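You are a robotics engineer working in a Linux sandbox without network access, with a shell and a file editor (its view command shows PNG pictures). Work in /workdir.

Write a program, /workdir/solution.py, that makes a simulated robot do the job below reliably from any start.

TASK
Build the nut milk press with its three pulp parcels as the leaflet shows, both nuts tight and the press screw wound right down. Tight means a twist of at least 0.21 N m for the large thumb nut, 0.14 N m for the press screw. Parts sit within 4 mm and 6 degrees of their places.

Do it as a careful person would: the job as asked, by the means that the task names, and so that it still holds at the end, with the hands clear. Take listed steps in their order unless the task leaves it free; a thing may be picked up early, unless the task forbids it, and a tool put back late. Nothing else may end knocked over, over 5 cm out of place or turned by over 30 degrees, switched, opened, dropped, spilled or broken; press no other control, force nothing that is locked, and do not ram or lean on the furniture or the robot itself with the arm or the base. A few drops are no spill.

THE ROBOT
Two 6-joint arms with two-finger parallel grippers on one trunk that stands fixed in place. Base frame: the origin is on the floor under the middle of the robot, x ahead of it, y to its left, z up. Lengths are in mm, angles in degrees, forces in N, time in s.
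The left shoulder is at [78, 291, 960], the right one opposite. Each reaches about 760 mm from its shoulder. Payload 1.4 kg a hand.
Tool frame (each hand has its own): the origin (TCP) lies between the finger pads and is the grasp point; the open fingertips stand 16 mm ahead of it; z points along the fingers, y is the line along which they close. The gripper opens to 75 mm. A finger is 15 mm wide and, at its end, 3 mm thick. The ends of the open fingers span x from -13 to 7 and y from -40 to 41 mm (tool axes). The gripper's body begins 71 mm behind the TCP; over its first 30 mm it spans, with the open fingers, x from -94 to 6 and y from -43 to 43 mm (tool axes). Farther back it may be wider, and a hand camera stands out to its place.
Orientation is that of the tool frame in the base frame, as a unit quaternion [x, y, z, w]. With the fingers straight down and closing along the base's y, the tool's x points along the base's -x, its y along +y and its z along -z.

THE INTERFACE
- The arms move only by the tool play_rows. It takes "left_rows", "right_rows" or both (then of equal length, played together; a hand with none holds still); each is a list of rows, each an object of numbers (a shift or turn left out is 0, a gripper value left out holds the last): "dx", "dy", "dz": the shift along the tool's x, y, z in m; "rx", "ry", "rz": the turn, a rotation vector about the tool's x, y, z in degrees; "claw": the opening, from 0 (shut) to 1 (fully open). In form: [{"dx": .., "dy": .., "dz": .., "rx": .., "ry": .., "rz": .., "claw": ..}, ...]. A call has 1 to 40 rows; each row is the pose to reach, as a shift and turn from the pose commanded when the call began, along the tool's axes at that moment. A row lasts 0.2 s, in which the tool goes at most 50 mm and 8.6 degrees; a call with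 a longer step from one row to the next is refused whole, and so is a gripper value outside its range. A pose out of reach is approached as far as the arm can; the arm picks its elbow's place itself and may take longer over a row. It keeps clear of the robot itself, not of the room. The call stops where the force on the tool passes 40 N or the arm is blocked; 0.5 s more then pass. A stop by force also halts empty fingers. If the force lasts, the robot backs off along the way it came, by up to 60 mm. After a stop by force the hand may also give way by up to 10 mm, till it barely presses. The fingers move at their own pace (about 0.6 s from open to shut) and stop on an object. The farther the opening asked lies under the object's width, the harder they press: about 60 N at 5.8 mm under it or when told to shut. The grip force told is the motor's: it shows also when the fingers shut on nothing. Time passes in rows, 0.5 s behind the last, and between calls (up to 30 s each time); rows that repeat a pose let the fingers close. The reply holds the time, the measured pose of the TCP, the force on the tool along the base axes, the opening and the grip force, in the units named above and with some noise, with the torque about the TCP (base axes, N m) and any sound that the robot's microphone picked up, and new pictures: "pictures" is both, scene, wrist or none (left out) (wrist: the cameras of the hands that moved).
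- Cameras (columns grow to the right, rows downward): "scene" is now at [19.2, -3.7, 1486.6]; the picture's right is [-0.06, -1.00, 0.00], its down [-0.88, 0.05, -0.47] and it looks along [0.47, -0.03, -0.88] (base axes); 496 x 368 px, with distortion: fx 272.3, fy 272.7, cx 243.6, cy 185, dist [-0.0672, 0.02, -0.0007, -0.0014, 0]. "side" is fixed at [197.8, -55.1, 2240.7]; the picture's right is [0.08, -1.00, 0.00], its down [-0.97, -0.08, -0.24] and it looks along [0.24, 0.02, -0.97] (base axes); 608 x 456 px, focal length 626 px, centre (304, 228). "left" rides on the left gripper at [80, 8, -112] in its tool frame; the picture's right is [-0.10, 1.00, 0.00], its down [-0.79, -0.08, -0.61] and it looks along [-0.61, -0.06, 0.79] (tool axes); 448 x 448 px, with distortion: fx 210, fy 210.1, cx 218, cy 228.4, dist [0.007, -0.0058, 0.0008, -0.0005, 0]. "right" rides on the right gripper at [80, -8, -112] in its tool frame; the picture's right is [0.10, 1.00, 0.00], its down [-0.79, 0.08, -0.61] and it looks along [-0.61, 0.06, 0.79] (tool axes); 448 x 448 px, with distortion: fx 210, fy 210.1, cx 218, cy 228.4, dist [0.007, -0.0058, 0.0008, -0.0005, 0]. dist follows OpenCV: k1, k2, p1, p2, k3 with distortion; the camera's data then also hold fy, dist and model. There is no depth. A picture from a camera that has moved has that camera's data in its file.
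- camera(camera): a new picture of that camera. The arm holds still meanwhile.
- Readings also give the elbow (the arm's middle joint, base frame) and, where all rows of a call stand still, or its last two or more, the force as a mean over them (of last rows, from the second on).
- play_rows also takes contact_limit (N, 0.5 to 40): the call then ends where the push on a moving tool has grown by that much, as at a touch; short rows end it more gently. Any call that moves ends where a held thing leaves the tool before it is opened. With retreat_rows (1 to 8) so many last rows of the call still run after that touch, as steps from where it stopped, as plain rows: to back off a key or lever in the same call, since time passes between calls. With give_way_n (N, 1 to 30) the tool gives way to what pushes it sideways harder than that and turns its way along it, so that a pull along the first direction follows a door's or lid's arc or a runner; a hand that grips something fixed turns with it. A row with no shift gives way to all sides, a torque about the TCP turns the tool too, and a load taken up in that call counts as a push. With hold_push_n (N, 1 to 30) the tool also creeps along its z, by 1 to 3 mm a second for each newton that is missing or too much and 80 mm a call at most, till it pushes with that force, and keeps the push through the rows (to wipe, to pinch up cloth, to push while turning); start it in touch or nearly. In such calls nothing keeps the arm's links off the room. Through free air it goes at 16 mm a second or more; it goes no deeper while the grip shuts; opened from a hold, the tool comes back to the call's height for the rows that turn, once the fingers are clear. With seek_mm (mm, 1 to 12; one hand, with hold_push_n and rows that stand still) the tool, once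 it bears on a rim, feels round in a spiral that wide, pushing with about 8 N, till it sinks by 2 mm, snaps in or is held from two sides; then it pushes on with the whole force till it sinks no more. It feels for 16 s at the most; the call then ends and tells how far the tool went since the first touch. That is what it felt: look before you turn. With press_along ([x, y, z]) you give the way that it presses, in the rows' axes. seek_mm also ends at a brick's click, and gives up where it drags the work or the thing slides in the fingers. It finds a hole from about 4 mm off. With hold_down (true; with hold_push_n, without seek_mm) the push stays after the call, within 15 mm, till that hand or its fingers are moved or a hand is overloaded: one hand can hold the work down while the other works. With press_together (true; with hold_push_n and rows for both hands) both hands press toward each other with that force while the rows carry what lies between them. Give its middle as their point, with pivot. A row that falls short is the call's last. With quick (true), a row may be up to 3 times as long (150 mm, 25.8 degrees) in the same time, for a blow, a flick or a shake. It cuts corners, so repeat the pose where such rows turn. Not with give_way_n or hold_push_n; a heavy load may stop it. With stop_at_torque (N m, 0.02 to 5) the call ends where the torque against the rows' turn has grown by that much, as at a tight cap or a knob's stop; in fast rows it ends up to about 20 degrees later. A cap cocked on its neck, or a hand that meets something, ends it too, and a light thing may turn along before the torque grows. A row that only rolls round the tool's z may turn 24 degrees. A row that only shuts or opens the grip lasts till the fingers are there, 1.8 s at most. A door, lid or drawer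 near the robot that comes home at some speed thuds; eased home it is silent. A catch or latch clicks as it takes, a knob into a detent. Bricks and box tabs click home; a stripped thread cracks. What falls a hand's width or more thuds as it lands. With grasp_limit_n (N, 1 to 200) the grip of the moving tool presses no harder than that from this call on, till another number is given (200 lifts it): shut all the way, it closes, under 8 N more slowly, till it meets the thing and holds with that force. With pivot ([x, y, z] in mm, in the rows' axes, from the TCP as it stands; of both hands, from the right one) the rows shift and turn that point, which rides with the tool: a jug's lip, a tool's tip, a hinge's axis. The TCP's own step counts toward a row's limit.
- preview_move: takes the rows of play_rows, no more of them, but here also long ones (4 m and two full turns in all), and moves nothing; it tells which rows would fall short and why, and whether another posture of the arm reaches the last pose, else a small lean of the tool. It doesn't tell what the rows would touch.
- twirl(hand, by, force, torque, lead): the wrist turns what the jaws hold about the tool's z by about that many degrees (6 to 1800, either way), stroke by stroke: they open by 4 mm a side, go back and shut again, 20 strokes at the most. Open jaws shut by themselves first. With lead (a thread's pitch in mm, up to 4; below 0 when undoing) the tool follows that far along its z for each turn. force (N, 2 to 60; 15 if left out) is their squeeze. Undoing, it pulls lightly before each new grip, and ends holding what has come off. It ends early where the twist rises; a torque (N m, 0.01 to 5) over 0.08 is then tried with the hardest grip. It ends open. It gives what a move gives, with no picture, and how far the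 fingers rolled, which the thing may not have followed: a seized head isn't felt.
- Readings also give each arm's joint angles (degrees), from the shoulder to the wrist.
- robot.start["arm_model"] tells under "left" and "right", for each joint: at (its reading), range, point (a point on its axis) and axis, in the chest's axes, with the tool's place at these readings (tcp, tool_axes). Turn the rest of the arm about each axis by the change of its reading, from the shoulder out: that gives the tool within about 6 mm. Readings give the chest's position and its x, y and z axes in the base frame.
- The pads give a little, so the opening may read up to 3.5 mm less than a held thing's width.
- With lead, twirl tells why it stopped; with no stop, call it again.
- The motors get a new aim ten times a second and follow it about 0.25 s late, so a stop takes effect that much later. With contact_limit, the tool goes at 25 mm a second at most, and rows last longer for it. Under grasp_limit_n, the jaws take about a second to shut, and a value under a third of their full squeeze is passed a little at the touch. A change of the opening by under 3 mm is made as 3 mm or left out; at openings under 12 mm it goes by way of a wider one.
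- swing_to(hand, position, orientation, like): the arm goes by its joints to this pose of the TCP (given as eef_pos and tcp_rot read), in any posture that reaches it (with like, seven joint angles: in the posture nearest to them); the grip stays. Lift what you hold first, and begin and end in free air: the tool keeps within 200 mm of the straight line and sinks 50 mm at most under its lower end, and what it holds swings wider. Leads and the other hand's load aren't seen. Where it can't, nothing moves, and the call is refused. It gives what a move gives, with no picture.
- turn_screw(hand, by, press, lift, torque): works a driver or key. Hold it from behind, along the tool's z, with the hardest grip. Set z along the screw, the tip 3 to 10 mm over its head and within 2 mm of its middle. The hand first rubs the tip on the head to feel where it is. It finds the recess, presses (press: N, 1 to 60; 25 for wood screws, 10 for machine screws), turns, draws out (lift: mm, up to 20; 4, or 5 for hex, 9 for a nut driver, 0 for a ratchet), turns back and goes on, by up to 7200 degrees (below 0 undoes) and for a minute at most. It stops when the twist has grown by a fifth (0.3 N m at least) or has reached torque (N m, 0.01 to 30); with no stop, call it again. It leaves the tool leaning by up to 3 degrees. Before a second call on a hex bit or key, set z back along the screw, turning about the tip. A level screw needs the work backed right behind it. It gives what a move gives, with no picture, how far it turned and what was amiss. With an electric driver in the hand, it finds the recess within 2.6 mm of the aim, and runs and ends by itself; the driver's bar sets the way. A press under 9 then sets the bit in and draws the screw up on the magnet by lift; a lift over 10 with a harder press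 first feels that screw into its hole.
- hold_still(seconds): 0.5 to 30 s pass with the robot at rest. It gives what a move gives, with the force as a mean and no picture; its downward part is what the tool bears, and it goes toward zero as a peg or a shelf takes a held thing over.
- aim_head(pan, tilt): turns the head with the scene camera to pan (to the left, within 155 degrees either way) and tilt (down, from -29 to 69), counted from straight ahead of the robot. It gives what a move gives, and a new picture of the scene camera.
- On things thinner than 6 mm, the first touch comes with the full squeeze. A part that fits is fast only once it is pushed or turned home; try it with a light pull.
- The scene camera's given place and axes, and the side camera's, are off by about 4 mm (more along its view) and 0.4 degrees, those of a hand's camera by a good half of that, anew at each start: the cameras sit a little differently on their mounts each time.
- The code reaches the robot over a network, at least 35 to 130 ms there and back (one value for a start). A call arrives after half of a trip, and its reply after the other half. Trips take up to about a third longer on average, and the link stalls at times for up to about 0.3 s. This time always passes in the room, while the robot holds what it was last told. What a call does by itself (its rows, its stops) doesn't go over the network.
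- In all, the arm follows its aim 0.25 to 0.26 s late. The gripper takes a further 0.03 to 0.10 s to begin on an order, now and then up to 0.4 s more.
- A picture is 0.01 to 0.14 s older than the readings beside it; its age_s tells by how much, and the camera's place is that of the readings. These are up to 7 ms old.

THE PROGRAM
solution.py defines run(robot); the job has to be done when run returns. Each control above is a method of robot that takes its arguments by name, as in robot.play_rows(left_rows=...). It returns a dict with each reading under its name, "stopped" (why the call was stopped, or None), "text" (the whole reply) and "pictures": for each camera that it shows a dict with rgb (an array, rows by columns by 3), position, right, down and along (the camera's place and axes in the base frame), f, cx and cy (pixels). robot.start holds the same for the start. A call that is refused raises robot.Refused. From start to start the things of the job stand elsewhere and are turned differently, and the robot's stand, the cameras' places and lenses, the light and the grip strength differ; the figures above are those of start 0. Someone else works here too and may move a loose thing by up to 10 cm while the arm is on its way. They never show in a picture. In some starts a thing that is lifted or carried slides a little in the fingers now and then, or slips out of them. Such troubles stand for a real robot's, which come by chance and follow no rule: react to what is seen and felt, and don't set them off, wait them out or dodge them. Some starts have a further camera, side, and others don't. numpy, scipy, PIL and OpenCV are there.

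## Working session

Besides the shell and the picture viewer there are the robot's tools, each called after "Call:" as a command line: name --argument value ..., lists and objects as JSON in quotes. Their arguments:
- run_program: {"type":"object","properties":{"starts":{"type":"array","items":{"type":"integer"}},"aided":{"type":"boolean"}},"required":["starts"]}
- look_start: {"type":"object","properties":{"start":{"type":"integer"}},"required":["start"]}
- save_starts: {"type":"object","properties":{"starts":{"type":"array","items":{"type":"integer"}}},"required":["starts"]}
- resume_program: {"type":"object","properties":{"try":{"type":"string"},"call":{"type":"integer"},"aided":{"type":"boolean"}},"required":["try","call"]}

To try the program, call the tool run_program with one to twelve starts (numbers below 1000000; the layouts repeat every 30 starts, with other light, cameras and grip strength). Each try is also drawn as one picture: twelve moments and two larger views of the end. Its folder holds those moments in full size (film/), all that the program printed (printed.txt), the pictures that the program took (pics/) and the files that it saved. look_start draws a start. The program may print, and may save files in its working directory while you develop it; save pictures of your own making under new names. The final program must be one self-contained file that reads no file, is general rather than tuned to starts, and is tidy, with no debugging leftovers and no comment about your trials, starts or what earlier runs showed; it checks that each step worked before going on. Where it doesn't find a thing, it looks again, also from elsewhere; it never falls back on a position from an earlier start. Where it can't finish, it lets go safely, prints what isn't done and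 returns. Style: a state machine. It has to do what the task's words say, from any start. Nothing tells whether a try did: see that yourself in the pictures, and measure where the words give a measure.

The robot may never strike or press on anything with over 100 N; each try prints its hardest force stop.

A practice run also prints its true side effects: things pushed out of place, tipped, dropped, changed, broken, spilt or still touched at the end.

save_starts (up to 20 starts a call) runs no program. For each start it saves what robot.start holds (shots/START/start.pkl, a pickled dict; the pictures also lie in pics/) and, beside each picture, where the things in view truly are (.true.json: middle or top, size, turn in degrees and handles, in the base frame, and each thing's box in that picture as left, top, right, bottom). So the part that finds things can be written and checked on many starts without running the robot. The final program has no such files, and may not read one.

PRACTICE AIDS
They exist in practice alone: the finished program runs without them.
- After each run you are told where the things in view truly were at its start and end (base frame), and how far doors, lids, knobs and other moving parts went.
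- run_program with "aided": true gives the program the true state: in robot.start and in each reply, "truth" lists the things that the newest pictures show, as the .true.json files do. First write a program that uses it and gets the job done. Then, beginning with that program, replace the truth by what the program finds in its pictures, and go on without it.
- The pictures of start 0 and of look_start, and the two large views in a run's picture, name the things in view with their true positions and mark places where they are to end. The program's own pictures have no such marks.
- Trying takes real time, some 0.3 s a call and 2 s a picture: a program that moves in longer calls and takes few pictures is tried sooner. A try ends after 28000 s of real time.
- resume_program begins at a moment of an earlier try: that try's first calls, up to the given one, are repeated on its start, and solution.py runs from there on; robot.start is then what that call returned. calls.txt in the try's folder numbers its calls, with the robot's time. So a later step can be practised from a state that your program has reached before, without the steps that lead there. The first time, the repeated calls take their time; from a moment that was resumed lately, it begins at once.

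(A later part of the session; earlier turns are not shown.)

```bash
cd /workdir && cat src/j_job.py
```

```text
# ------------------------------------------------------------------ the job

def leaning(kind, angle):
    """Tips a part about its lower edge on the side of negative y; about the opposite edge for an angle below zero."""
    edge = flat(0, -np.sign(angle) * SHAPES[kind].corners[:, 1].max())
    return edge @ pose(rot('x', angle), 0) @ inv(edge)


class Step:
    """A step of the leaflet: the part, its seat on the base, and the edges (height, tolerance) it has to pass."""

    def __init__(self, kind, x, y, z, edges, clear=0.0, lean=0.0, beyond=0.0, draw=0.0, thread=0.0, torque=0.0):
        self.kind, self.seat = kind, flat(x, y, z)
        self.clear = clear                         # it is first brought so much farther from the plinth
        self.lean, self.beyond = lean, beyond      # it goes in near edge first, aimed so far beyond its seat,
        self.draw = draw                           # and is drawn so far toward the robot, up against its guide
        self.thread, self.torque = thread, torque  # it is wound down by so much, and tightened till the wrist reads this twist
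        self.edges = [(height - z, tolerance) for height, tolerance in edges]
        self.rise = self.edges[0][0] + 18
        self.thing, self.fits, self.heights = None, 0, []

    def seats(self, arm, base):
        """The poses in which the part may be let go."""
        if self.thread:
            return [about(arm, base @ self.seat, -STROKE / 2)]
        away = np.sign(base[0, 1])
        T = base @ self.seat @ flat(0, away * self.beyond) @ leaning(self.kind, away * self.lean)
        return [T] if self.kind == 'pan' else turns(self.kind, T)

    def suits(self, grasp):
        """A threaded part is held upright, and the pan so that the camera sees past it."""
        blind = self.kind == 'pan' and (grasp.T @ camera_mount(1))[1, 3] > 20
        return grasp.hold.final and not blind and not (self.thread and grasp.tilt)


STROKE = 180.0
OVER_POSTS = [(STUD_Z, 1.2), (SHOULDER_Z, 0.4)]
ON_STUDS = [(STUD_Z, 0.4)]
GUIDED = ('cup', 'sieve', 'pan')        # these may get caught on the rim or pins round their seat
PLAIN = ('parcel', 'block')             # these show too few edges for a lean to be seen


def leaflet():
    return [Step('cup', 0, RING_Y, 14, [(19.4, 0.6)], clear=16, lean=7, beyond=4.5, draw=8),
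            Step('sieve', 0, RING_Y, 38, [(50, 0.5)], clear=8),
            Step('pan', 0, POST_Y, 68, [(74, 0.6)], lean=4, beyond=4, draw=7),
            Step('short rack', 0, POST_Y, 72, [(77, 0.6)], lean=10, beyond=3, draw=5),
            Step('parcel', 0, POST_Y, 82, [(83, 0.6)], lean=10, beyond=2.8),
            Step('rack', 0, POST_Y, 98, OVER_POSTS),
            Step('parcel', 0, POST_Y, 106, [(107, 0.6)]),
            Step('rack', 0, POST_Y, 122, OVER_POSTS),
            Step('parcel', 0, POST_Y, 130, [(131, 0.6)]),
            Step('board', 0, POST_Y, 146, OVER_POSTS),
            Step('block', 0, POST_Y, 157.5, [(162, 0.5)]),
            Step('bar', 0, POST_Y, 178, ON_STUDS),
            Step('collar', -POST_X, POST_Y, 192, ON_STUDS),
            Step('collar', POST_X, POST_Y, 192, ON_STUDS),
            Step('nut', -POST_X, POST_Y, 200, ON_STUDS, thread=9, torque=0.55),
            Step('nut', POST_X, POST_Y, 200, ON_STUDS, thread=9, torque=0.55),
            Step('screw', 0, POST_Y, 173.5, [(192, 0.4)], thread=14, torque=0.48)]


class Job(Hands):
    """The state machine: each state is a method that returns the next one."""

    def __init__(self, robot):
        super().__init__(robot)
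        self.steps, self.done = leaflet(), 0
        self.tries = self.troubles = self.moves = 0
        self.aimed_at = self.haul = None

    @property
    def step(self):
        return self.steps[self.done]

    def seat(self):
        """Where the held part is to go, by the newest sight of the base."""
        return self.world.base.T @ self.aimed_at

    def run(self, state):
        while state:
            trace(state)
            try:
                state = state()
            except (Trouble, self.robot.Refused) as trouble:
                note('Trouble:', trouble)
                self.troubles += 1
                state = self.recover
            self.tries += 1
            if state and (self.troubles > 7 or self.tries > 80):
                state = self.give_up

    def wake(self):
        for arm in self.arms:
            arm.jump(inverse(arm.root, arm.station(230, arm.q[0] * arm.side, 1030, 10)))
        return self.survey

    def survey(self):
        self.overview()
        self.scan(self.right, 14)
        self.scan(self.left)
        self.world.trim_table()
        return self.search

    def loose(self, kind):
        return [thing for thing in self.world.known if thing.kind == kind and not thing.fitted]

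    def final_grasps(self, step, base, obstacles):
        """The grasps with which the left arm can set the step's part on the base, as {grasp: (cost, seat)}."""
        return options(self.left, obstacles, filter(step.suits, GRASPS[step.kind]), step.seats(self.left, base), step.rise - step.thread, snug=True)

    def shift(self, thing, wanted, kept=()):
        """Moves a part to a free spot, or at least draws it nearer."""
        move = choose_move(self.world, self.arms, thing, wanted, kept)
        if move:
            cost, arm, grasp, start, end = move
            trace('   shift', thing.kind, arm.name, cost, 'tilt', grasp.tilt, grasp.hold.x, grasp.hold.y, thing.place[:2, 3], yaw_of(thing.place), end[:2, 3], yaw_of(end))
            if not thing.arm:
                self.pick(arm, thing, grasp, start)
            self.put(arm, end)
        return bool(move)

    def set_aside(self, things, sweep, base):
        """Moves one of these things off the outlines of the sweep."""
        empty = Obstacles(self.world, self.world.things, [(self.world.base.shape, base)])
        for thing in sorted(things, key=lambda thing: -np.linalg.norm(thing.T[:3, 3] - self.left.root)):
            steps = [step for step in self.steps if step.kind == thing.kind]
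            if steps and thing.kind != 'screw' and self.shift(thing, self.final_grasps(steps[-1], base, empty), sweep):
                return True
        return False

    def draw_nearer(self, thing):
        """Drags a part that no hand can take, or first clears the way for that."""
        if takeable(self.arms, Obstacles(self.world, [thing]), thing.kind, thing.T):
            return False
        drag = choose_drag(self.world, self.arms, thing)
        if drag:
            arm, hook, shift, poses, blocking = drag
            if not self.set_aside(blocking, [thing.shape.footprint(T) for T in poses], self.world.base.T):
                self.draw_in(thing, arm, hook, shift)
        return bool(drag)

    def place_base(self):
        site, base = Site(self.world, self.left), self.world.base
        if not self.haul or any(thing.kind == 'holder' for thing in site.in_the_way(self.haul)):
            self.haul = site.plan()
        steps = self.haul
        trace('   base', base.T[:2, 3], yaw_of(base.T), site.reach, np.abs([post_at(base.T, post) - site.root for post in (0, 1)]))
        if not steps:
            return self.fetch
        things = list(site.in_the_way(steps))
        trace('   plan', ''.join(str(post) for post, _ in steps), steps[-1][1][:2, 3], yaw_of(steps[-1][1]), [thing.kind for thing in things])
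        margin = Shape().box(0, 244, 200, 0, 1)
        if not (self.set_aside(things, [margin.footprint(T) for _, T in steps], steps[-1][1]) or any(map(self.draw_nearer, things))):
            tolerated = next(things[:n] for n in range(len(things) + 1) if site.clear_part(steps, things[:n]))
            self.haul = None
            self.pull(site.clear_part(steps, tolerated), tolerated)
        return self.place_base

    def choose_grasp(self, things, lean=0):
        """The grasps that serve for the step, and the cheapest way to take one of these things: cost, thing, grasp, pose."""
        step, arm = self.step, self.left
        finals = self.final_grasps(step, self.world.base.T, Obstacles(self.world, [thing for thing in things if thing.fitted]))
        if not finals:
            raise Trouble(f'no grasp for setting the {step.kind} in')
        plans = []
        for thing in things:
            starts = turns(step.kind, upright(thing) @ leaning(step.kind, lean))
            plans += [(cost + finals[grasp][0] - grasp.cost, thing, grasp, start) for grasp, (cost, start) in
                      options(arm, Obstacles(self.world, [thing]), finals, starts, HOVER, thing.fitted).items()]
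        plan = min(plans, key=lambda plan: plan[0], default=None)
        if plan:
            self.aimed_at = inv(self.world.base.T) @ finals[plan[2]][1]
        return finals, plan

    def fetch(self):
        """Gets the next part into the left hand."""
        step, things = self.step, self.loose(self.step.kind)
        if step.thing and step.thing.fitted:
            return self.wind if step.thread else self.revisit
        if not things:
            return self.search
        finals, plan = self.choose_grasp(things)
        best = min(cost for cost, _ in finals.values())
        trace('   fetch', step.kind, 'best', best, 'plan', plan and plan[0])
        if not plan or plan[0] > best + 20 + 20 * self.moves:
            self.moves += 1
            things.sort(key=lambda thing: np.linalg.norm(thing.T[:3, 3] - self.left.root))
            if any(self.shift(thing, finals) for thing in things):
                return self.fetch
        if not plan:
            if any(map(self.draw_nearer, things)):
                return self.fetch
            raise Trouble(f'no way to take the {step.kind}')
        trace('   take', 'tilt', plan[2].tilt, plan[2].hold.x, plan[2].hold.y, plan[3][:2, 3], yaw_of(plan[3]))
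        self.pick(self.left, *plan[1:])
        return self.fit

    def revisit(self, anyway=False):
        """Has another look at a part that was left on the press, and takes it up again unless it sits after all."""
        thing, arm = self.step.thing, self.left
        plan = next(filter(None, (self.choose_grasp([thing], lean)[1] for lean in (0, 4, -4, 7, -7, 10, -10))), None)
        if not plan:
            self.travel(arm, raised(about(arm, self.world.base.T @ self.step.seat, 25 * (self.troubles % 3 - 1)) @ tool((0, 0, 0), 0, 15), 110), 75)
            if self.sits(3.8):
                return self.advance
            raise Trouble(f'no way to take the {thing.kind} off the press')
        grasp, start = plan[2:]
        thing.T = thing.T @ flat(0, 0, 0, yaw_of(start) - yaw_of(thing.T))
        hold = inv(upright(thing)) @ start @ grasp.T
        self.travel(arm, raised(start @ grasp.T, HOVER), grasp.opening)
        if self.sits(3.5) and not anyway:
            return self.advance
        self.take(arm, thing, grasp, upright(thing) @ hold)
        return self.fit

    def step_back(self):
        """The part underneath may be why this one doesn't fit: sets this one aside, and that one in afresh."""
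        self.shift(self.left.held, {})
        self.done -= 1
        return self.revisit(anyway=True)

    def fit(self):
        """Sets the held part on the press."""
        step, arm, thing = self.step, self.left, self.left.held
        step.fits += 1
        if step.fits == 3 and self.done and self.steps[self.done - 1].draw:
            return self.step_back
        self.travel(arm, arm.reachable(shifted(self.seat() @ inv(thing.T), self.world.base.T[:3, :3] @ (0, -step.clear, step.rise))))
        self.inspect(arm, 4)
        for lip, tolerance in step.edges:
            self.thread(arm, self.seat, lip, lip - step.thread, tolerance, step.draw)
        if lip - step.thread > 8:
            arm.follow(arm.line(raised(self.seat() @ inv(thing.T), -5), 0.2))
            self.inspect(arm, 0.5)
            trace('   down', untwist(inv(self.seat()) @ thing.place))
        step.thing, thing.fitted = thing, True
        if step.thread:
            self.centre(thing.place[2, 3] - 1)
            arm.held, step.heights = None, []
            self.let_go()
            return self.wind
        self.release(arm, HOVER, self.world.base.T @ step.seat)
        return self.check

    def sits(self, slack=3.2):
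        """Whether the step's part lies in its place. It is fitted to a new picture lying flat, and also tipped and raised."""
        thing, view = self.step.thing, self.inspect(self.left, 1)
        seat, (length, _, tall) = raised(self.world.base.T @ self.step.seat, 0.5), thing.shape.size
        tips, lying = thing.kind in GUIDED, levelled(thing.T, seat)
        fit = self.world.best_fit(view, thing, [lying, pose(lying[:3, :3], seat[:3, 3])], (3, 3, 0.05, 0.02, 0.02, 3))
        trace('   lies', *fit[:2], (inv(seat) @ fit[2])[:2, 3], 'let go', (inv(seat) @ thing.T)[:3, 3])
        if thing.kind not in PLAIN:
            leans = [(0, 0)] + [(side * 8, 0) for side in (-1, 1) if tips] + [(0, side * min(8, 450 / length)) for side in (-1, 1)]
            starts = [lying @ flat(0, 0, tall + rise) @ twist(np.array([0, 0, 0, *lean, 0.0])) @ flat(0, 0, -tall)
                      for lean in leans for rise in (0, 5)]
            free = self.world.best_fit(view, thing, starts + [thing.T] * tips, (3, 3, 3, 4 if tips else 0.05, 4, 3))
            sunk = free[2][2, 3] < seat[2, 3] - 1.5
            if free[1] > fit[1] + (0.2 if sunk else 0.05 if tips else 0.1):
                fit = free
            trace('   free', *free[:2], (inv(seat) @ free[2])[:3, 3], tilt_of(free[2]), fit is free)
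        let_go, found = inv(seat) @ thing.T, inv(seat) @ fit[2]
        self.adopt(fit)
        turn = wrap(yaw_of(found), thing.shape.period) if thing.shape.period >= 180 else 0
        aside = min(np.hypot(*found[:2, 3]), np.hypot(*(3 * found + let_go)[:2, 3]) / 4)
        if aside > slack + 0.6 * (thing.kind == 'block') or abs(found[2, 3]) > 3 or abs(turn) > 4 or tips and tilt_of(found) > max(2.6, 180 / length):
            return False
        self.world.put(thing, levelled(thing.T, seat), (1, 1, 0.5, 0.2, 0.2, 1))
        return True

    def adopt(self, fit):
        """Takes a fit for the pose of the step's part. After a poor one the part counts as lost."""
        quality, _, T = fit
        if quality < 0.55:
            self.step.thing.lost = True
            raise Trouble(f'the {self.step.kind} is not seen on the press')
        self.world.put(self.step.thing, T, (1, 1, 0.7, 0.3, 0.3, 1))

    def height(self):
        """Sees how far above its seat the threaded part is."""
        thing, view = self.step.thing, self.inspect(self.left, 1)
        seat = self.world.base.T @ self.step.seat
        starts = [flat(*seat[:2, 3], thing.T[2, 3] + rise, yaw) for rise in (-4, 0, 4) for yaw in range(0, int(thing.shape.period) or 1, 15)]
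        fit = self.world.best_fit(view, thing, starts, (0.8, 0.8, 3, 0.8, 0.8, 8))
        trace('   lies', *fit[:2], (inv(seat) @ fit[2])[:3, 3])
        self.adopt(fit)
        self.centre(thing.T[2, 3])
        return thing.T[2, 3] - seat[2, 3]

    def centre(self, height):
        """Takes the threaded part to be upright on its axis, at this height."""
        thing = self.step.thing
        self.world.put(thing, flat(*(self.world.base.T @ self.step.seat)[:2, 3], height, yaw_of(thing.place)), (0.5, 0.5, 1.5, 1, 1, 3))

    def regrip(self, roll, squeeze):
        """Takes the threaded part with the hand turned by roll; tells how far above its seat it is."""
        arm, thing = self.left, self.step.thing
        grasp = GRASPS[thing.kind][0]
        if gap(arm.pose, thing.T @ grasp.T)[0] < 12:
            self.turn(arm, thing, roll, free=True)
        else:
            self.travel(arm, arm.reachable(raised(about(arm, thing.T, roll) @ grasp.T, 24)), grasp.opening + 4)
            self.inspect(arm, 4)
            arm.follow(arm.line(about(arm, thing.T, roll) @ grasp.T, 0.15), free=True)
        height = self.height()
        arm.trim(about(arm, thing.T, roll) @ grasp.T, 1.5)
        arm.relax()
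        arm.grip(0, grasp_limit_n=squeeze)
        if abs(arm.opening - grasp.hold.width - 1) > 6:
            raise Trouble(f'the jaws missed the {thing.kind}')
        return height

    def let_go(self):
        self.left.relax()
        self.left.grip(GRASPS[self.step.kind][0].opening + 4)

    def twist_felt(self):
        return self.left.reply['left_wrist_torque'][2]

    def wind(self):
        """Gives the threaded part half a turn with a light grip."""
        heights = self.step.heights
        heights.append(self.regrip(-STROKE / 2, 15))
        binds = self.turn(self.left, self.step.thing, STROKE / 2, 1.5, stop_at_torque=0.15) or self.twist_felt() > 0.27
        stalled = len(heights) > 4 and heights[-1] > heights[-5] - 0.8
        self.let_go()
        if heights[-1] < 3.5:
            return self.tighten if binds or stalled else self.wind
        return self.unwind if stalled else self.wind

    def unwind(self):
        """Turns a part back that has made no headway, so that its thread may catch afresh."""
        self.regrip(STROKE / 2, 30)
        self.turn(self.left, self.step.thing, -STROKE / 2, -1)
        self.let_go()
        self.step.heights = []
        return self.wind

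    def tighten(self):
        """Turns on in short steps with a hard grip till the wrist feels the twist."""
        step, arm = self.step, self.left
        self.regrip(-60, 60)
        for end in range(-54, 80, 6):
            self.turn(arm, step.thing, end, 0.0, 0.4)
            if self.twist_felt() > step.torque:
                self.let_go()
                arm.follow(arm.line(arm.reachable(raised(arm.pose, 30))))
                return self.check
        self.let_go()
        return self.tighten

    def check(self):
        """Goes on if the part that was let go sits in its place; else it is fetched again."""
        if not (self.height() < 4.5 if self.step.thread else self.sits()):
            raise Trouble(f'the {self.step.kind} does not sit')
        return self.advance

    def advance(self):
        note(f'Step {self.done + 1} done: {self.step.kind}')
        self.done += 1
        self.tries = self.troubles = self.moves = 0
        self.left.shunned, self.right.shunned = [], []
        return self.fetch if self.done < len(self.steps) else self.finish

    def finish(self):
        self.back_off(self.left)
        for arm in self.arms:
            self.park(arm)
        note('The press is built.')

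    def search(self):
        """Looks for what is missing, with the head and then with the hands' cameras from further places."""
        looks = [lambda: self.overview(), lambda: self.overview(-18), lambda: self.overview(40), lambda: self.scan(self.left, -16),
                 lambda: self.scan(self.right), lambda: self.scan(self.left, 16), lambda: self.scan(self.right, 32)]
        for look in looks:
            if any(self.world.missing(kind) for kind in LOOKS if kind != 'holder'):
                look()
        trace('   missing', [kind for kind in LOOKS if self.world.missing(kind)])
        if self.world.missing('holder') and not self.world.missing('screw'):
            self.world.add('holder', self.world.of_kind('screw')[0].T, 1)
        for thing in self.world.things:
            thing.lost &= not thing.fitted
        if self.world.missing('base') or not (self.loose(self.step.kind) or self.step.thing and self.step.thing.fitted):
            raise Trouble(f'the {"base" if self.world.missing("base") else self.step.kind} is nowhere to be seen')
        return self.fetch if self.done else self.place_base

    def write_off(self, arm):
        """Notes that the held thing has fallen: onto its seat if it was over that, else to somewhere on the table."""
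        thing, place, seat = arm.held, arm.held.place, self.world.base.T @ self.step.seat
        arm.held, thing.fitted = None, thing.kind == self.step.kind and np.linalg.norm(place[:2, 3] - seat[:2, 3]) < 25
        self.world.put(thing, flat(*place[:2, 3], seat[2, 3] if thing.fitted else TABLE, yaw_of(place)), LYING)
        thing.lost = not thing.fitted
        if thing.fitted:
            self.step.thing = thing

    def clear_hands(self):
        """Takes the hands clear and sets down what they still hold."""
        for arm in self.arms:
            arm.relax(rows=2)
            if arm.held and abs(arm.opening - arm.grasp.hold.width + 1) > 5:
                self.write_off(arm)
            if not arm.held and arm.squeeze > 3:
                arm.grip(arm.opening + 16)
            self.back_off(arm)
            if arm.held:
                arm.held.fitted = False
                if not self.shift(arm.held, {}):
                    raise Trouble(f'no place to set the {arm.held.kind} down')

    def recover(self):
        if self.errand:
            self.errand[0].shunned.append(self.errand[1])
        self.haul = self.errand = None
        unsure = [base for base in self.world.of_kind('base') if (base.quality or 1) < 0.55]
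        self.clear_hands()
        if self.done == len(self.steps):
            return self.finish
        self.overview(also=unsure)
        return self.search if all(arm.calibrated for arm in self.arms) else self.survey

    def give_up(self):
        with suppress(Trouble, self.robot.Refused):
            self.clear_hands()
            for arm in self.arms:
                self.park(arm)
        note('Not done:', ', '.join(step.kind for step in self.steps[self.done:]) or 'taking the hands back')
```

```bash
cd /workdir && cat src/f_arm.py src/g_plan.py
```

```text
# ------------------------------------------------------------------ moving an arm

class Trouble(Exception):
    """A step didn't work; it may be tried again."""


class Arm:
    """Drives one arm by its joints, making up for their friction and for the errors of their readings."""
    # Errors: the arm's foot, the joints' zeros, their give under load, the tool, and what is left at the present pose.
    PRIOR = np.array([9, 9, 3, 0.5, 0.6, 0.7, 1, 1, 1, 2.8, 2.8, 2.8, 0.01, 0.1, 0.12, 0.3, 0.3, 0.3,
                      1.2, 1.2, 2, 0.4, 0.4, 0.4, 0.8, 0.8, 0.8, 0.25, 0.25, 0.25])
    PULSE_GAIN = np.array([1.0, 1.2, 1.3, 0.7, 0.7, 0.6])
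    # Points of the hand, and how far each keeps from the robot's stand and from the column of the arm's first joint.
    HAND = np.array([(80, 0, -112, 44, 90), (0, 45, 0, 38, 90), (0, -45, 0, 38, 90), (-20, 45, -50, 52, 105),
                     (-20, -45, -50, 52, 105), (-44, 0, -166, 75, 125), (-44, 0, -240, 75, 125)], float)
    STAND = np.array([90.0, 122, -125])

    def __init__(self, robot, world, name):
        self.robot, self.world, self.name = robot, world, name
        self.side = 1 if name == 'left' else -1
        self.root = np.array([60.0, 300.0 * self.side, 960.0])
        self.mount, self.calibrated = camera_mount(self.side), False
        self.errors, self.slots = np.zeros(len(self.PRIOR)), world.allot(self.PRIOR)
        self.errors[15:17] = 0.67
        self.both = [self]
        self.friction, self.sag = FRICTION.copy(), SAG.copy()
        self.threshold = np.tile(1.5 * FRICTION, (2, 1))
        self.held, self.grasp, self.q = None, None, np.zeros(6)
        self.adrift = False            # it was stopped, so the motors' aim is only roughly known
        self.shunned = []              # tool poses at which something went wrong
        self.read(robot.start)
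        self.aim, self.last_seen_from = self.q.copy(), self.q.copy()

    def station(self, reach, heading, height, tilt=0.0, roll=0.0):
        """A tool pose given from the arm's foot; heading and roll count outward."""
        heading *= self.side
        return tool(np.r_[self.root[:2] + reach * rot('z', heading)[:2, 0], height], heading, tilt, roll * self.side)

    def read(self, reply):
        r = reply[self.name + '_joint angles']
        q = np.array([-self.side * r[0], r[1], r[3], r[4], self.side * (r[5] - 90), -self.side * r[6]])
        J = np.radians(jacobian(self.root, q)[:3] * 1000)
        miss = reply[self.name + '_eef_pos'] - forward(self.root, q)[:3, 3]
        q += J.T @ np.linalg.solve(J @ J.T + 4 * np.eye(3), miss)
        self.q = np.clip(self.q, q - PLAY, q + PLAY)
        self.opening, self.squeeze = reply[self.name + '_opening'], reply[self.name + '_gripper_force']
        self.reply = reply

    # -- the true pose

    def true_pose(self, q, errors=None):
        e = self.errors if errors is None else errors
        T, points, axes = chain(self.root, q)
        centres = np.array([(points[1] + points[2]) / 2, (points[2] + points[3]) / 2, points[4], apply(T, np.array([-44, 0, -90.0]))])
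        weights = np.array([0.0137, 0.0098, 0.0069, 0.0069]) * (np.arange(6)[:, None] < (2, 3, 5, 6))
        levers = weights @ centres - weights.sum(1)[:, None] * points
        load = levers[:, 0] * axes[:, 1] - levers[:, 1] * axes[:, 0]
        bent = forward(np.zeros(3), q + e[6:12] + e[12:18] * load)
        return shifted(twist(e[:6]) @ bent @ twist(e[18:24] + e[24:]), self.root)

    def camera_derivatives(self, q):
        back = inv(self.true_pose(q) @ self.mount)
        return np.array([untwist(back @ self.true_pose(q, self.errors + 0.01 * unit) @ self.mount) * 100
                         for unit in np.eye(len(self.errors))]).T

    def age_errors(self, q):
        """What the error model left over at the last picture holds the less, the farther the arm has gone since."""
        keep = 0.9 * np.exp(-np.linalg.norm(q - self.last_seen_from) / 40)
        self.last_seen_from = q
        local, cov = slice(self.slots.stop - 6, self.slots.stop), self.world.cov
        self.errors[-6:] *= keep
        cov[local] *= keep
        cov[:, local] *= keep
        cov[local, local] += np.diag(self.PRIOR[-6:] ** 2 * (1 - keep ** 2))

    def doubt(self):
        """Allows for a tool that is farther off than the error model can explain."""
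        local = slice(self.slots.stop - 6, self.slots.stop)
        self.world.cov[local, local] += np.diag(self.PRIOR[-6:] ** 2 * 12)

    @property
    def pose(self):
        return self.true_pose(self.q)

    def solve(self, T, margin=0.0, rounds=2):
        """The readings at which the tool truly is at T; None if it can't get there."""
        q = inverse(self.root, T)
        for share in (0.02, 0.05):
            if q is None:
                q = inverse(self.root, shifted(T, share * (self.root - T[:3, 3])))
        if not within_limits(q, -8):
            return None
        for _ in range(rounds):
            q = inverse(self.root, T @ inv(self.true_pose(q)) @ forward(self.root, q))
            if q is None:
                return None
        return q if within_limits(q, margin) and self.spares_body(T) else None

    def spares_body(self, T):
        points = (apply(T, self.HAND[:, :3]) - self.root) * (1, self.side, 1)
        stand, column = np.maximum(points - self.STAND, 0), np.c_[points[:, :2], np.maximum(points[:, 2] - 40, 0)]
        return (np.linalg.norm([stand, column], axis=2).T > self.HAND[:, 3:]).all()

    def reachable(self, T):
        """The pose T; if that lies just beyond the arm's reach, it is leant outward and drawn in a little."""
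        outward, across = rot('z', bearing(T[:3, 3] - self.root))[:, :2].T
        poses = (pose(twist(np.r_[0, 0, 0, -across * min(slack, 4)])[:3, :3] @ T[:3, :3], T[:3, 3] - outward * max(slack - 4, 0))
                 for slack in (0, 1, 2, 3, 4, 8, 12, 16, 20))
        return next((U for U in poses if self.solve(U) is not None), T)

    # -- rows

    def rows(self, aims, claw=None):
        back = inv(forward(self.root, self.aim))
        rows = []
        for aim in aims:
            step = untwist(back @ forward(self.root, aim)) * (0.001, 0.001, 0.001, 1, 1, 1)
            rows.append(dict(zip(('dx', 'dy', 'dz', 'rx', 'ry', 'rz'), step.tolist())))
            if claw is not None:
                rows[-1]['claw'] = float(np.clip(claw / 75, 0, 1))
        return rows

    def send(self, aims, claw=None, **options):
        """Gives the motors these aims, one for each row."""
        steps, last = [], self.aim
        for aim in np.clip(aims, JOINT_LOW - (1.5, 1.5, 8, 1.5, 1.5, 1.5), JOINT_HIGH + 1.1):
            distance, angle = gap(forward(self.root, last), forward(self.root, aim))
            n = int(max(distance / 46, angle / 8)) + 1
            steps += [last + (aim - last) * (i + 1) / n for i in range(n)]
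            last = aim
        for i in range(0, len(steps), 40):
            part = steps[i:i + 40]
            self.read(self.robot.play_rows(**{self.name + '_rows': self.rows(part, claw)}, **options))
            self.aim = part[-1]
            if self.reply['stopped'] or any('out of reach' in key for key in self.reply):
                self.aim, self.adrift, why = self.q.copy(), True, self.reply['stopped']
                if not why:
                    self.jump(self.q)
                raise Trouble(f'the {self.name} arm was stopped: {why or "out of reach"}')

    def jump(self, q):
        """Goes to q in free air by an absolute command, after which the motors' aim is known."""
        T = forward(self.root, q)
        self.read(self.robot.swing_to(hand=self.name, position=T[:3, 3].tolist(), orientation=quaternion(T[:3, :3]).tolist()))
        self.aim, self.adrift = q.copy(), False

    def push(self, force, q=None):
        """How much further the aims must lie for the tool to exert this force (N, room axes)."""
        return jacobian(self.root, self.q if q is None else q)[:3].T @ force / STIFFNESS

    def balance(self, q):
        """The aims that hold the arm and its load at q without leaning on the friction."""
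        return q + self.sag + (self.push((0, 0, PARTS[self.held.kind].weight), q) if self.held else 0)

    def lead(self, goals):
        """Aims that make the joints pass through the goals in spite of their friction, and each joint's last way."""
        at, aim, way, aims = self.q, self.aim, np.zeros(6), []
        for goal in goals:
            moves = np.abs(goal - at) > STILL + PLAY
            way = np.where(moves, np.sign(goal - at), way)
            aim = np.where(moves, self.balance(goal) + way * self.friction, aim)
            at = np.where(moves, goal, at)
            aims.append(aim)
        return aims, way

    def follow(self, goals, claw=None, free=False, **options):
        """Passes through the goals. Where it ends in free air, what it misses by refines friction and sag."""
        aims, way = self.lead(goals)
        travelled = np.abs(goals[-1] - goals[max(0, len(goals) - 6)]) > 1
        self.send(aims + aims[-1:], claw, **options)
        if free:
            miss = np.clip(goals[-1] - self.q, -0.8, 0.8) * travelled
            self.sag += 0.12 * miss
            self.friction = np.clip(self.friction + 0.12 * miss * way, 0.5 * FRICTION, 1.7 * FRICTION)

    def relax(self, claw=None, rows=1, **options):
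        """Puts every aim in the middle of its joint's friction, so that nothing creeps or presses."""
        self.send([self.balance(self.q)] * rows, claw, **options)

    def grip(self, opening, **options):
        """Moves the fingers alone and waits for them."""
        self.send([self.aim], opening, **options)
        for _ in range(4):
            before = self.opening
            self.send([self.aim])
            if abs(self.opening - before) < 0.5:
                break

    def pulse(self, change):
        """Moves joints by less than they slip when pulled steadily."""
        before, middle, way = self.q, self.balance(self.q), (change > 0).astype(int)
        moves = np.abs(change) > STILL
        size = moves * np.sign(change) * (self.threshold[way, range(6)] + np.abs(change) / self.PULSE_GAIN)
        self.send([middle + size, middle + moves * change])
        missing = np.clip((change - (self.q - before)) * np.sign(change), -0.5, 0.3) / self.PULSE_GAIN
        self.threshold[way, range(6)] += 0.6 * moves * missing
        self.threshold = np.clip(self.threshold, FRICTION, 2.5 * FRICTION)

    def trim(self, T, tolerance):
        """Works the tool into the pose T by pulses, sparing the three large joints, which tend to overshoot."""
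        goal, J = self.solve(T), jacobian(self.root, self.q) * np.repeat([np.radians(1000), 1.2], 3)[:, None]
        misses = []
        for _ in range(4):
            misses.append(gap(self.pose, T)[0])
            if goal is None or gap(self.pose, T)[0] < tolerance:
                break
            miss, choices = J @ (goal - self.q), []
            for swing, lift, bend in np.ndindex(2, 2, 2):
                change = np.linalg.lstsq(J * (swing, lift, bend, 1, 1, 1), miss, rcond=None)[0]
                choices.append((np.linalg.norm(J @ change - miss) + 0.5 * swing + 0.7 * (lift + bend + lift * bend), change))
            self.pulse(min(choices, key=lambda choice: choice[0])[1])
        trace('     trim', np.array(misses), gap(self.pose, T)[0])

    def pace(self, corners, speed=1.0):
        """Rows along straight stretches of joint space, easing out at the end."""
        dense = [corners[0]]
        for a, b in zip(corners, corners[1:]):
            n = int(np.abs(b - a).max() / 4) + 1
            dense += [a + (b - a) * (i + 1) / n for i in range(n)]
        poses = [forward(self.root, q) for q in dense]
        times = np.cumsum([0] + [max(np.max(np.divide(gap(A, B), (40, 7))), 1e-6) / speed for A, B in zip(poses, poses[1:])])
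        n = int(times[-1]) + 2
        share = np.r_[0.4, np.ones(n - 2), 0.5, 0.15]
        moments = np.cumsum(share) / share.sum() * times[-1]
        return list(np.array([np.interp(moments, times, column) for column in np.array(dense).T]).T)

    def line(self, T, speed=0.4):
        """Rows along the straight line from the tool's pose to T."""
        start = self.pose
        n = int(np.max(np.divide(gap(start, T), (10, 3)))) + 1
        corners = [self.solve(between(start, T, (i + 1) / n)) for i in range(n)]
        if any(q is None for q in corners):
            raise Trouble(f'the {self.name} arm does not reach along a line')
        return self.pace([self.q] + corners, speed)

    # -- looking

    def view(self):
        """A new picture of the hand's camera."""
        view = View(self.robot.camera(camera=self.name)['pictures'][self.name])
        view.q, view.opening = self.q, self.opening
        return view

    def take_in(self, view):
        pieces = [piece - (0, 0, 1) for piece in finger_pieces(view.opening)] + [box_corners(box) + (0, 0, 4) for box in PALM]
        view.blank([apply(inv(self.mount), piece) for piece in pieces], 2)
        self.world.observe(view, self, view.q)
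        return view

    def look(self):
        return self.take_in(self.view())

    def find_mount(self, views):
        """Finds the camera's place on the hand from the open fingers, which are the same in all these views."""
        view = views[0]
        shared = view.smooth
        view.smooth = np.median([each.smooth for each in views], axis=0).astype(np.float32)
        prior, shift = np.diag([2.0, 2.0, 4, 0.15, 0.15, 0.15]) ** 2, np.zeros(6)
        for spread in (None, 2, 1.5, 1.2, 1, 0.8, 0.8):
            view.T = camera_mount(self.side) @ twist(shift)
            edges = Edges(view, finger_outline(view.opening), np.eye(4), masked=False)
            uv, moves, _ = edges.linearise(inv(view.T))
            if spread is None:
                shift = best_shift(view, uv, edges.normals, moves, prior)
            else:
                offsets, trust = edges.match(uv, spread)
                shift = np.linalg.solve(np.linalg.inv(prior) + moves.T @ (moves * trust[:, None]),
                                        moves.T @ (trust * (offsets + moves @ shift)))
        self.mount, self.calibrated, view.smooth = camera_mount(self.side) @ twist(shift), True, shared


# ------------------------------------------------------------------ keeping clear, and choosing grasps

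class Hold:
    """A way to pinch a part: at (x, y), the jaws moving across the given directions, the tips down to low."""

    def __init__(self, x, y, directions, width, low, high, cost=0.0, final=True):
        self.x, self.y, self.directions, self.width, self.low, self.high = x, y, directions, width, low, high
        self.cost, self.final = cost, final        # final: good enough for setting it on the press


class Part:
    def __init__(self, weight, squeeze, holds):
        self.weight, self.squeeze, self.holds = weight, squeeze, holds


def along(places, width, low, high):
    return [Hold(x, 0, [0], width, low, high, abs(x) / 2, abs(x) <= 40) for x in sorted({*places, *np.negative(places)})]


def around(width, low, high):
    return [Hold(0, 0, [0], width, low, high)]


PARTS = {
    'cup': Part(0.4, 20, around(55, 20, 36)),
    'sieve': Part(0.4, 20, around(57, 13, 24)),
    'pan': Part(1.5, 200, [Hold(0, -67, [90, 270], 20, 1, 11)]
                + [Hold(x, y, [90, 270], 2, 4, 17, 30, False) for x in (-69, 69) for y in (-30, 0, 30)]
                + [Hold(x, y, [0, 180], 2, 4, 17, 30, False) for x in (-40, 40) for y in (-47, 47)]),
    'short rack': Part(0.4, 200, along([0, 15, 22, 30, 50], 56, 2, 10)),
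    'parcel': Part(0.6, 5, along([0, 10, 18, 25], 52, 2.5, 16)),
    'rack': Part(0.5, 200, along([0, 10, 20, 35, 60, 85], 56, 0.5, 8)),
    'board': Part(1.0, 200, along([0, 10, 20, 35, 60, 85], 56, 1, 11)),
    'block': Part(0.2, 30, around(36, 7, 16)),
    'bar': Part(1.5, 200, along([0, 20, 40, 70], 34, 2, 14)),
    'collar': Part(0.2, 30, around(22, 1, 8)),
    'nut': Part(0.5, 30, around(30, 5.5, 15)),
    'screw': Part(0.5, 30, around(43, 39, 53)),
}
TILTS = (0, 8, -8, 15, -15, 22, -22, 30, -30, 38, 45, 50, 55)


class Grasp:
    """The tool's pose in a part's frame, leaning about the line along which the jaws close."""

    def __init__(self, hold, direction, tilt):
        self.hold, self.tilt = hold, tilt
        self.opening = min(72, hold.width + 22)
        self.cost = hold.cost + abs(tilt) / 3 + (tilt / 10) ** 2
        R = tool((0, 0, 0), direction, tilt)[:3, :3]
        pad = R @ (-1.5, 0, 16 - (hold.high - hold.low) / 2)
        lowest = min((R @ (x, 0, 16))[2] for x in FINGER[0, 1:3])
        self.T = pose(R, (hold.x - pad[0], hold.y - pad[1], hold.low - lowest))

    def as_held(self, thing):
        grasp = copy(self)
        grasp.T = inv(thing.T)
        return grasp


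GRASPS = {kind: sorted((Grasp(hold, direction, tilt) for hold in part.holds for direction in hold.directions for tilt in TILTS),
                       key=lambda grasp: grasp.cost) for kind, part in PARTS.items()}


def turns(kind, T):
    """The poses that look the same as T."""
    return [T @ flat(0, 0, 0, yaw) for yaw in np.arange(0, 360, SHAPES[kind].period or 15)]


def grid_in(box, step):
    axes = [np.linspace(low, high, int((high - low) / step) + 2) for low, high in box]
    points = np.array(np.meshgrid(*axes)).reshape(3, -1).T
    return points[((points == box[:, 0]) | (points == box[:, 1])).any(1)]


def finger_points():
    points = []
    for z in np.r_[16:-20:-3, -20:-68:-6]:
        x0, x1, thick = (np.interp(-z, -FINGER[:, 0], column) for column in FINGER[:, 1:].T)
        points += [(x, y, z) for x in np.linspace(x0, x1, int((x1 - x0) / 7) + 2) for y in np.linspace(0, thick, int(thick / 12) + 2)]
    return np.array(points)


# Room to keep beside and under the fingers, the hand and the axis of the arm.
TIGHT = (2, -1), (4, 3), (36, 34)
EASY = (2, -1), (12, 8), (36, 34)
NARROW = (4, 6), (4, 5), (36, 34)
ROOMY = (12, 14), (14, 14), (46, 46)


class Obstacles:
    """Height maps of the scene, widened by several margins."""
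    CELL, CORNER, CELLS = 2.0, np.array([-300.0, -1000.0]), (700, 1050)
    FINGER = finger_points()
    CAMERA = grid_in(np.array([[-12, 12], [-12, 12], [-22, 2]], float), 11)
    PALM = np.vstack([grid_in(PALM[0], 10), grid_in(np.array([[-10, 70], [-8, 8], [-130, -118]], float), 10)])

    def __init__(self, world, without=(), extra=()):
        self.wall = world.wall
        self.prisms = [(box_corners([(-300, 135), (-450, 450), (0,)])[:, :2], 895.0),
                       (box_corners([(-300, 1100), (self.wall, 1100), (0,)])[:, :2], 2000.0)]
        self.prisms += [(outline, TABLE + 330) for outline in world.leaflet]
        for shape, T in [(thing.shape, thing.T) for thing in world.known if not thing.arm and thing not in without] + list(extra):
            self.prisms += [(corners[:, :2], corners[:, 2].max()) for corners in shape.pieces(T)]
        self.prisms.sort(key=lambda prism: prism[1])
        self.maps = {}

    def heights(self, points, margin):
        if margin not in self.maps:
            heights = self.maps[margin] = np.full(self.CELLS, TABLE, np.float32)
            for outline, top in self.prisms:
                hull = cv2.convexHull(np.round((outline - self.CORNER)[:, ::-1] / self.CELL * 16).astype(np.int32))
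                cv2.fillConvexPoly(heights, hull, float(top), shift=4)
                cv2.polylines(heights, [hull], True, float(top), max(1, int(2 * margin / self.CELL)), shift=4)
        i = np.clip(np.round((points[:, :2] - self.CORNER) / self.CELL), 0, np.subtract(self.CELLS, 1)).astype(int)
        return self.maps[margin][i[:, 0], i[:, 1]]

    def above(self, points, margin, clearance):
        return (points[:, 2] >= self.heights(points, margin) + clearance).all()

    def allow(self, arm, q, opening, margins=TIGHT, load=None, T=None):
        """Whether fingers, hand, forearm and load are clear at q."""
        T = arm.true_pose(q) if T is None else T
        half = self.FINGER + (0, opening / 2, 0)
        if not self.above(apply(T, np.vstack([half, half * (1, -1, 1)])), *margins[0]) or not arm.spares_body(T):
            return False
        if not self.above(apply(T, np.vstack([self.PALM, apply(arm.mount, self.CAMERA)])), *margins[1]):
            return False
        if load and not self.above(apply(T @ load.T, load.shape.surface), *margins[0]):
            return False
        _, points, axes = chain(arm.root, q)
        balls = [points[2] + (points[3] - points[2]) * share for share in np.linspace(0, 1, 8)]
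        balls += [points[4], points[4] - 58 * axes[4], apply(T, np.array([-44, 0, -128.0]))]
        return points[3:, 1].max() < self.wall - 95 and self.above(np.array(balls), *margins[2])


def strain(q):
    """A cost that grows near the joints' limits."""
    return np.sum(np.maximum(0, (5, 5, 20, 8, 12, 16) - room_of(q)) ** 2) / 20 + abs(q[5]) / 30 + abs(q[4]) / 10


def best_pose(arm, obstacles, grasp, places, rise, snug=False):
    """The cost and the best of these poses of a part at which the arm can hold it so and lift it straight up."""
    found = []
    for T in places:
        q = inverse(arm.root, T @ grasp.T)
        if within_limits(q, -3):
            failures = sum(np.all(np.less(gap(raised(T @ grasp.T, rise), U), (40, 10))) for U in arm.shunned)
            found.append((strain(q) + 12 * failures, failures, T))
    opening, best = grasp.hold.width + 10 if snug else grasp.opening, None
    for _, failures, T in sorted(found, key=lambda each: each[0]):
        q, high = (arm.solve(raised(T @ grasp.T, height), 1.5, rounds=1) for height in (0, rise))
        if q is not None and high is not None:
            cost = max(strain(q), strain(high) / 2) + 12 * failures
            if obstacles.allow(arm, q, opening, EASY, T=T @ grasp.T):
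                return cost, T
            if not best and obstacles.allow(arm, q, opening, T=T @ grasp.T):
                best = cost + 25, T
    return best


def route(arm, obstacles, goal, opening):
    """Corners in joint space that lead to the goal: up from both ends, swung and drawn in as far as needed, and across."""
    tucked = inverse(arm.root, tool(arm.root + (290, 0, 85), 0, 12))

    def passable(a, b):
        n = int(np.max(np.abs(b - a) / (2, 2, 3, 5, 6, 8))) + 1
        return all(obstacles.allow(arm, a + (b - a) * i / n, opening, margins, arm.held) for i in range(n + 1))

    def exits(q):
        climb, found = [q], []
        while len(climb) < 13 and (top := arm.solve(raised(arm.true_pose(q), 20 * len(climb)), rounds=1)) is not None:
            climb.append(top)
        for n in sorted({*range(0, len(climb), 2), len(climb) - 1}):
            for swing in swings:
                path = climb[:n + 1] + [climb[n] + (swing, 0, 0, 0, 0, 0)]
                inner = last = climb[n]
                for share in (0, 0.3, 0.6, 1):
                    last, inner = inner, path[-1] + share * (tucked - path[-1]) * (0, 1, 1, 1, 1, 0)
                    if not passable(last, inner):
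                        break
                    found.append((20 * n + 300 * share + 10 * abs(swing), path + [inner]))
        return found

    for margins, swings in ((ROOMY, [0]), (ROOMY, [-12, 0, 12]), (NARROW, [-12, 0, 12])):
        if passable(arm.q, goal):
            return [arm.q, goal]
        outs, backs = exits(arm.q), exits(goal)
        for _, out, back in sorted(((a + b, out, back) for a, out in outs for b, back in backs), key=lambda pair: pair[0]):
            if passable(out[-1], back[-1]):
                return out + back[::-1]
    raise Trouble(f'no way for the {arm.name} arm')


def options(arm, obstacles, grasps, places, rise, snug=False, most=None):
    """The cheapest of these grasps with which the arm holds a part at one of the places, as {grasp: (cost, place)}."""
    found = {}
    if min(np.linalg.norm(T[:2, 3] - arm.root[:2]) for T in places) < 790:
        for grasp in grasps:
            best = best_pose(arm, obstacles, grasp, places, rise, snug)
            if best:
                found[grasp] = (grasp.cost + best[0], best[1])
                if len(found) == most:
                    break
    return dict(sorted(found.items(), key=lambda item: item[1][0]))


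def covered(outlines):
    """The cells of the chart that lie within these convex outlines."""
    mask = np.zeros(Chart.CELLS, np.uint8)
    for outline in outlines:
        cv2.fillConvexPoly(mask, np.int32((outline - Chart.CORNER)[:, ::-1] / Chart.CELL * 16), 1, shift=4)
    return mask > 0


def distances(free):
    return cv2.distanceTransform(np.uint8(free), cv2.DIST_L2, 5) * Chart.CELL


class Floor:
    """How far each spot of the table is from the nearest thing, kept outline or edge."""

    def __init__(self, world, without=(), kept=()):
        outlines = [thing.shape.footprint(thing.T) for thing in world.things if not thing.arm and thing not in without]
        self.room = distances(np.pad(world.table & ~covered(outlines + list(kept)), 1))[1:-1, 1:-1]

    def spots(self, kind):
        """Free places for a part, and the least and the mean room round each."""
        shape = SHAPES[kind]
        xy = np.mgrid[200:760:14, -420:860:14].reshape(2, -1).T
        xy = xy[self.room[Chart.cell(xy)] > shape.size[:2].min() / 2 + 14]
        places = np.array([flat(x, y, TABLE, yaw) for x, y in xy for yaw in range(0, int(shape.period) or 1, 15)]).reshape(-1, 4, 4)
        outline = shape.outline
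        points = np.einsum('nij,kj->nki', places[:, :2, :2], np.c_[outline.real, outline.imag]) + places[:, None, :2, 3]
        room = self.room[Chart.cell(points.reshape(-1, 2))].reshape(len(places), len(outline))
        free = room.min(1) > 17
        return places[free], room[free].min(1), room[free].mean(1)
```

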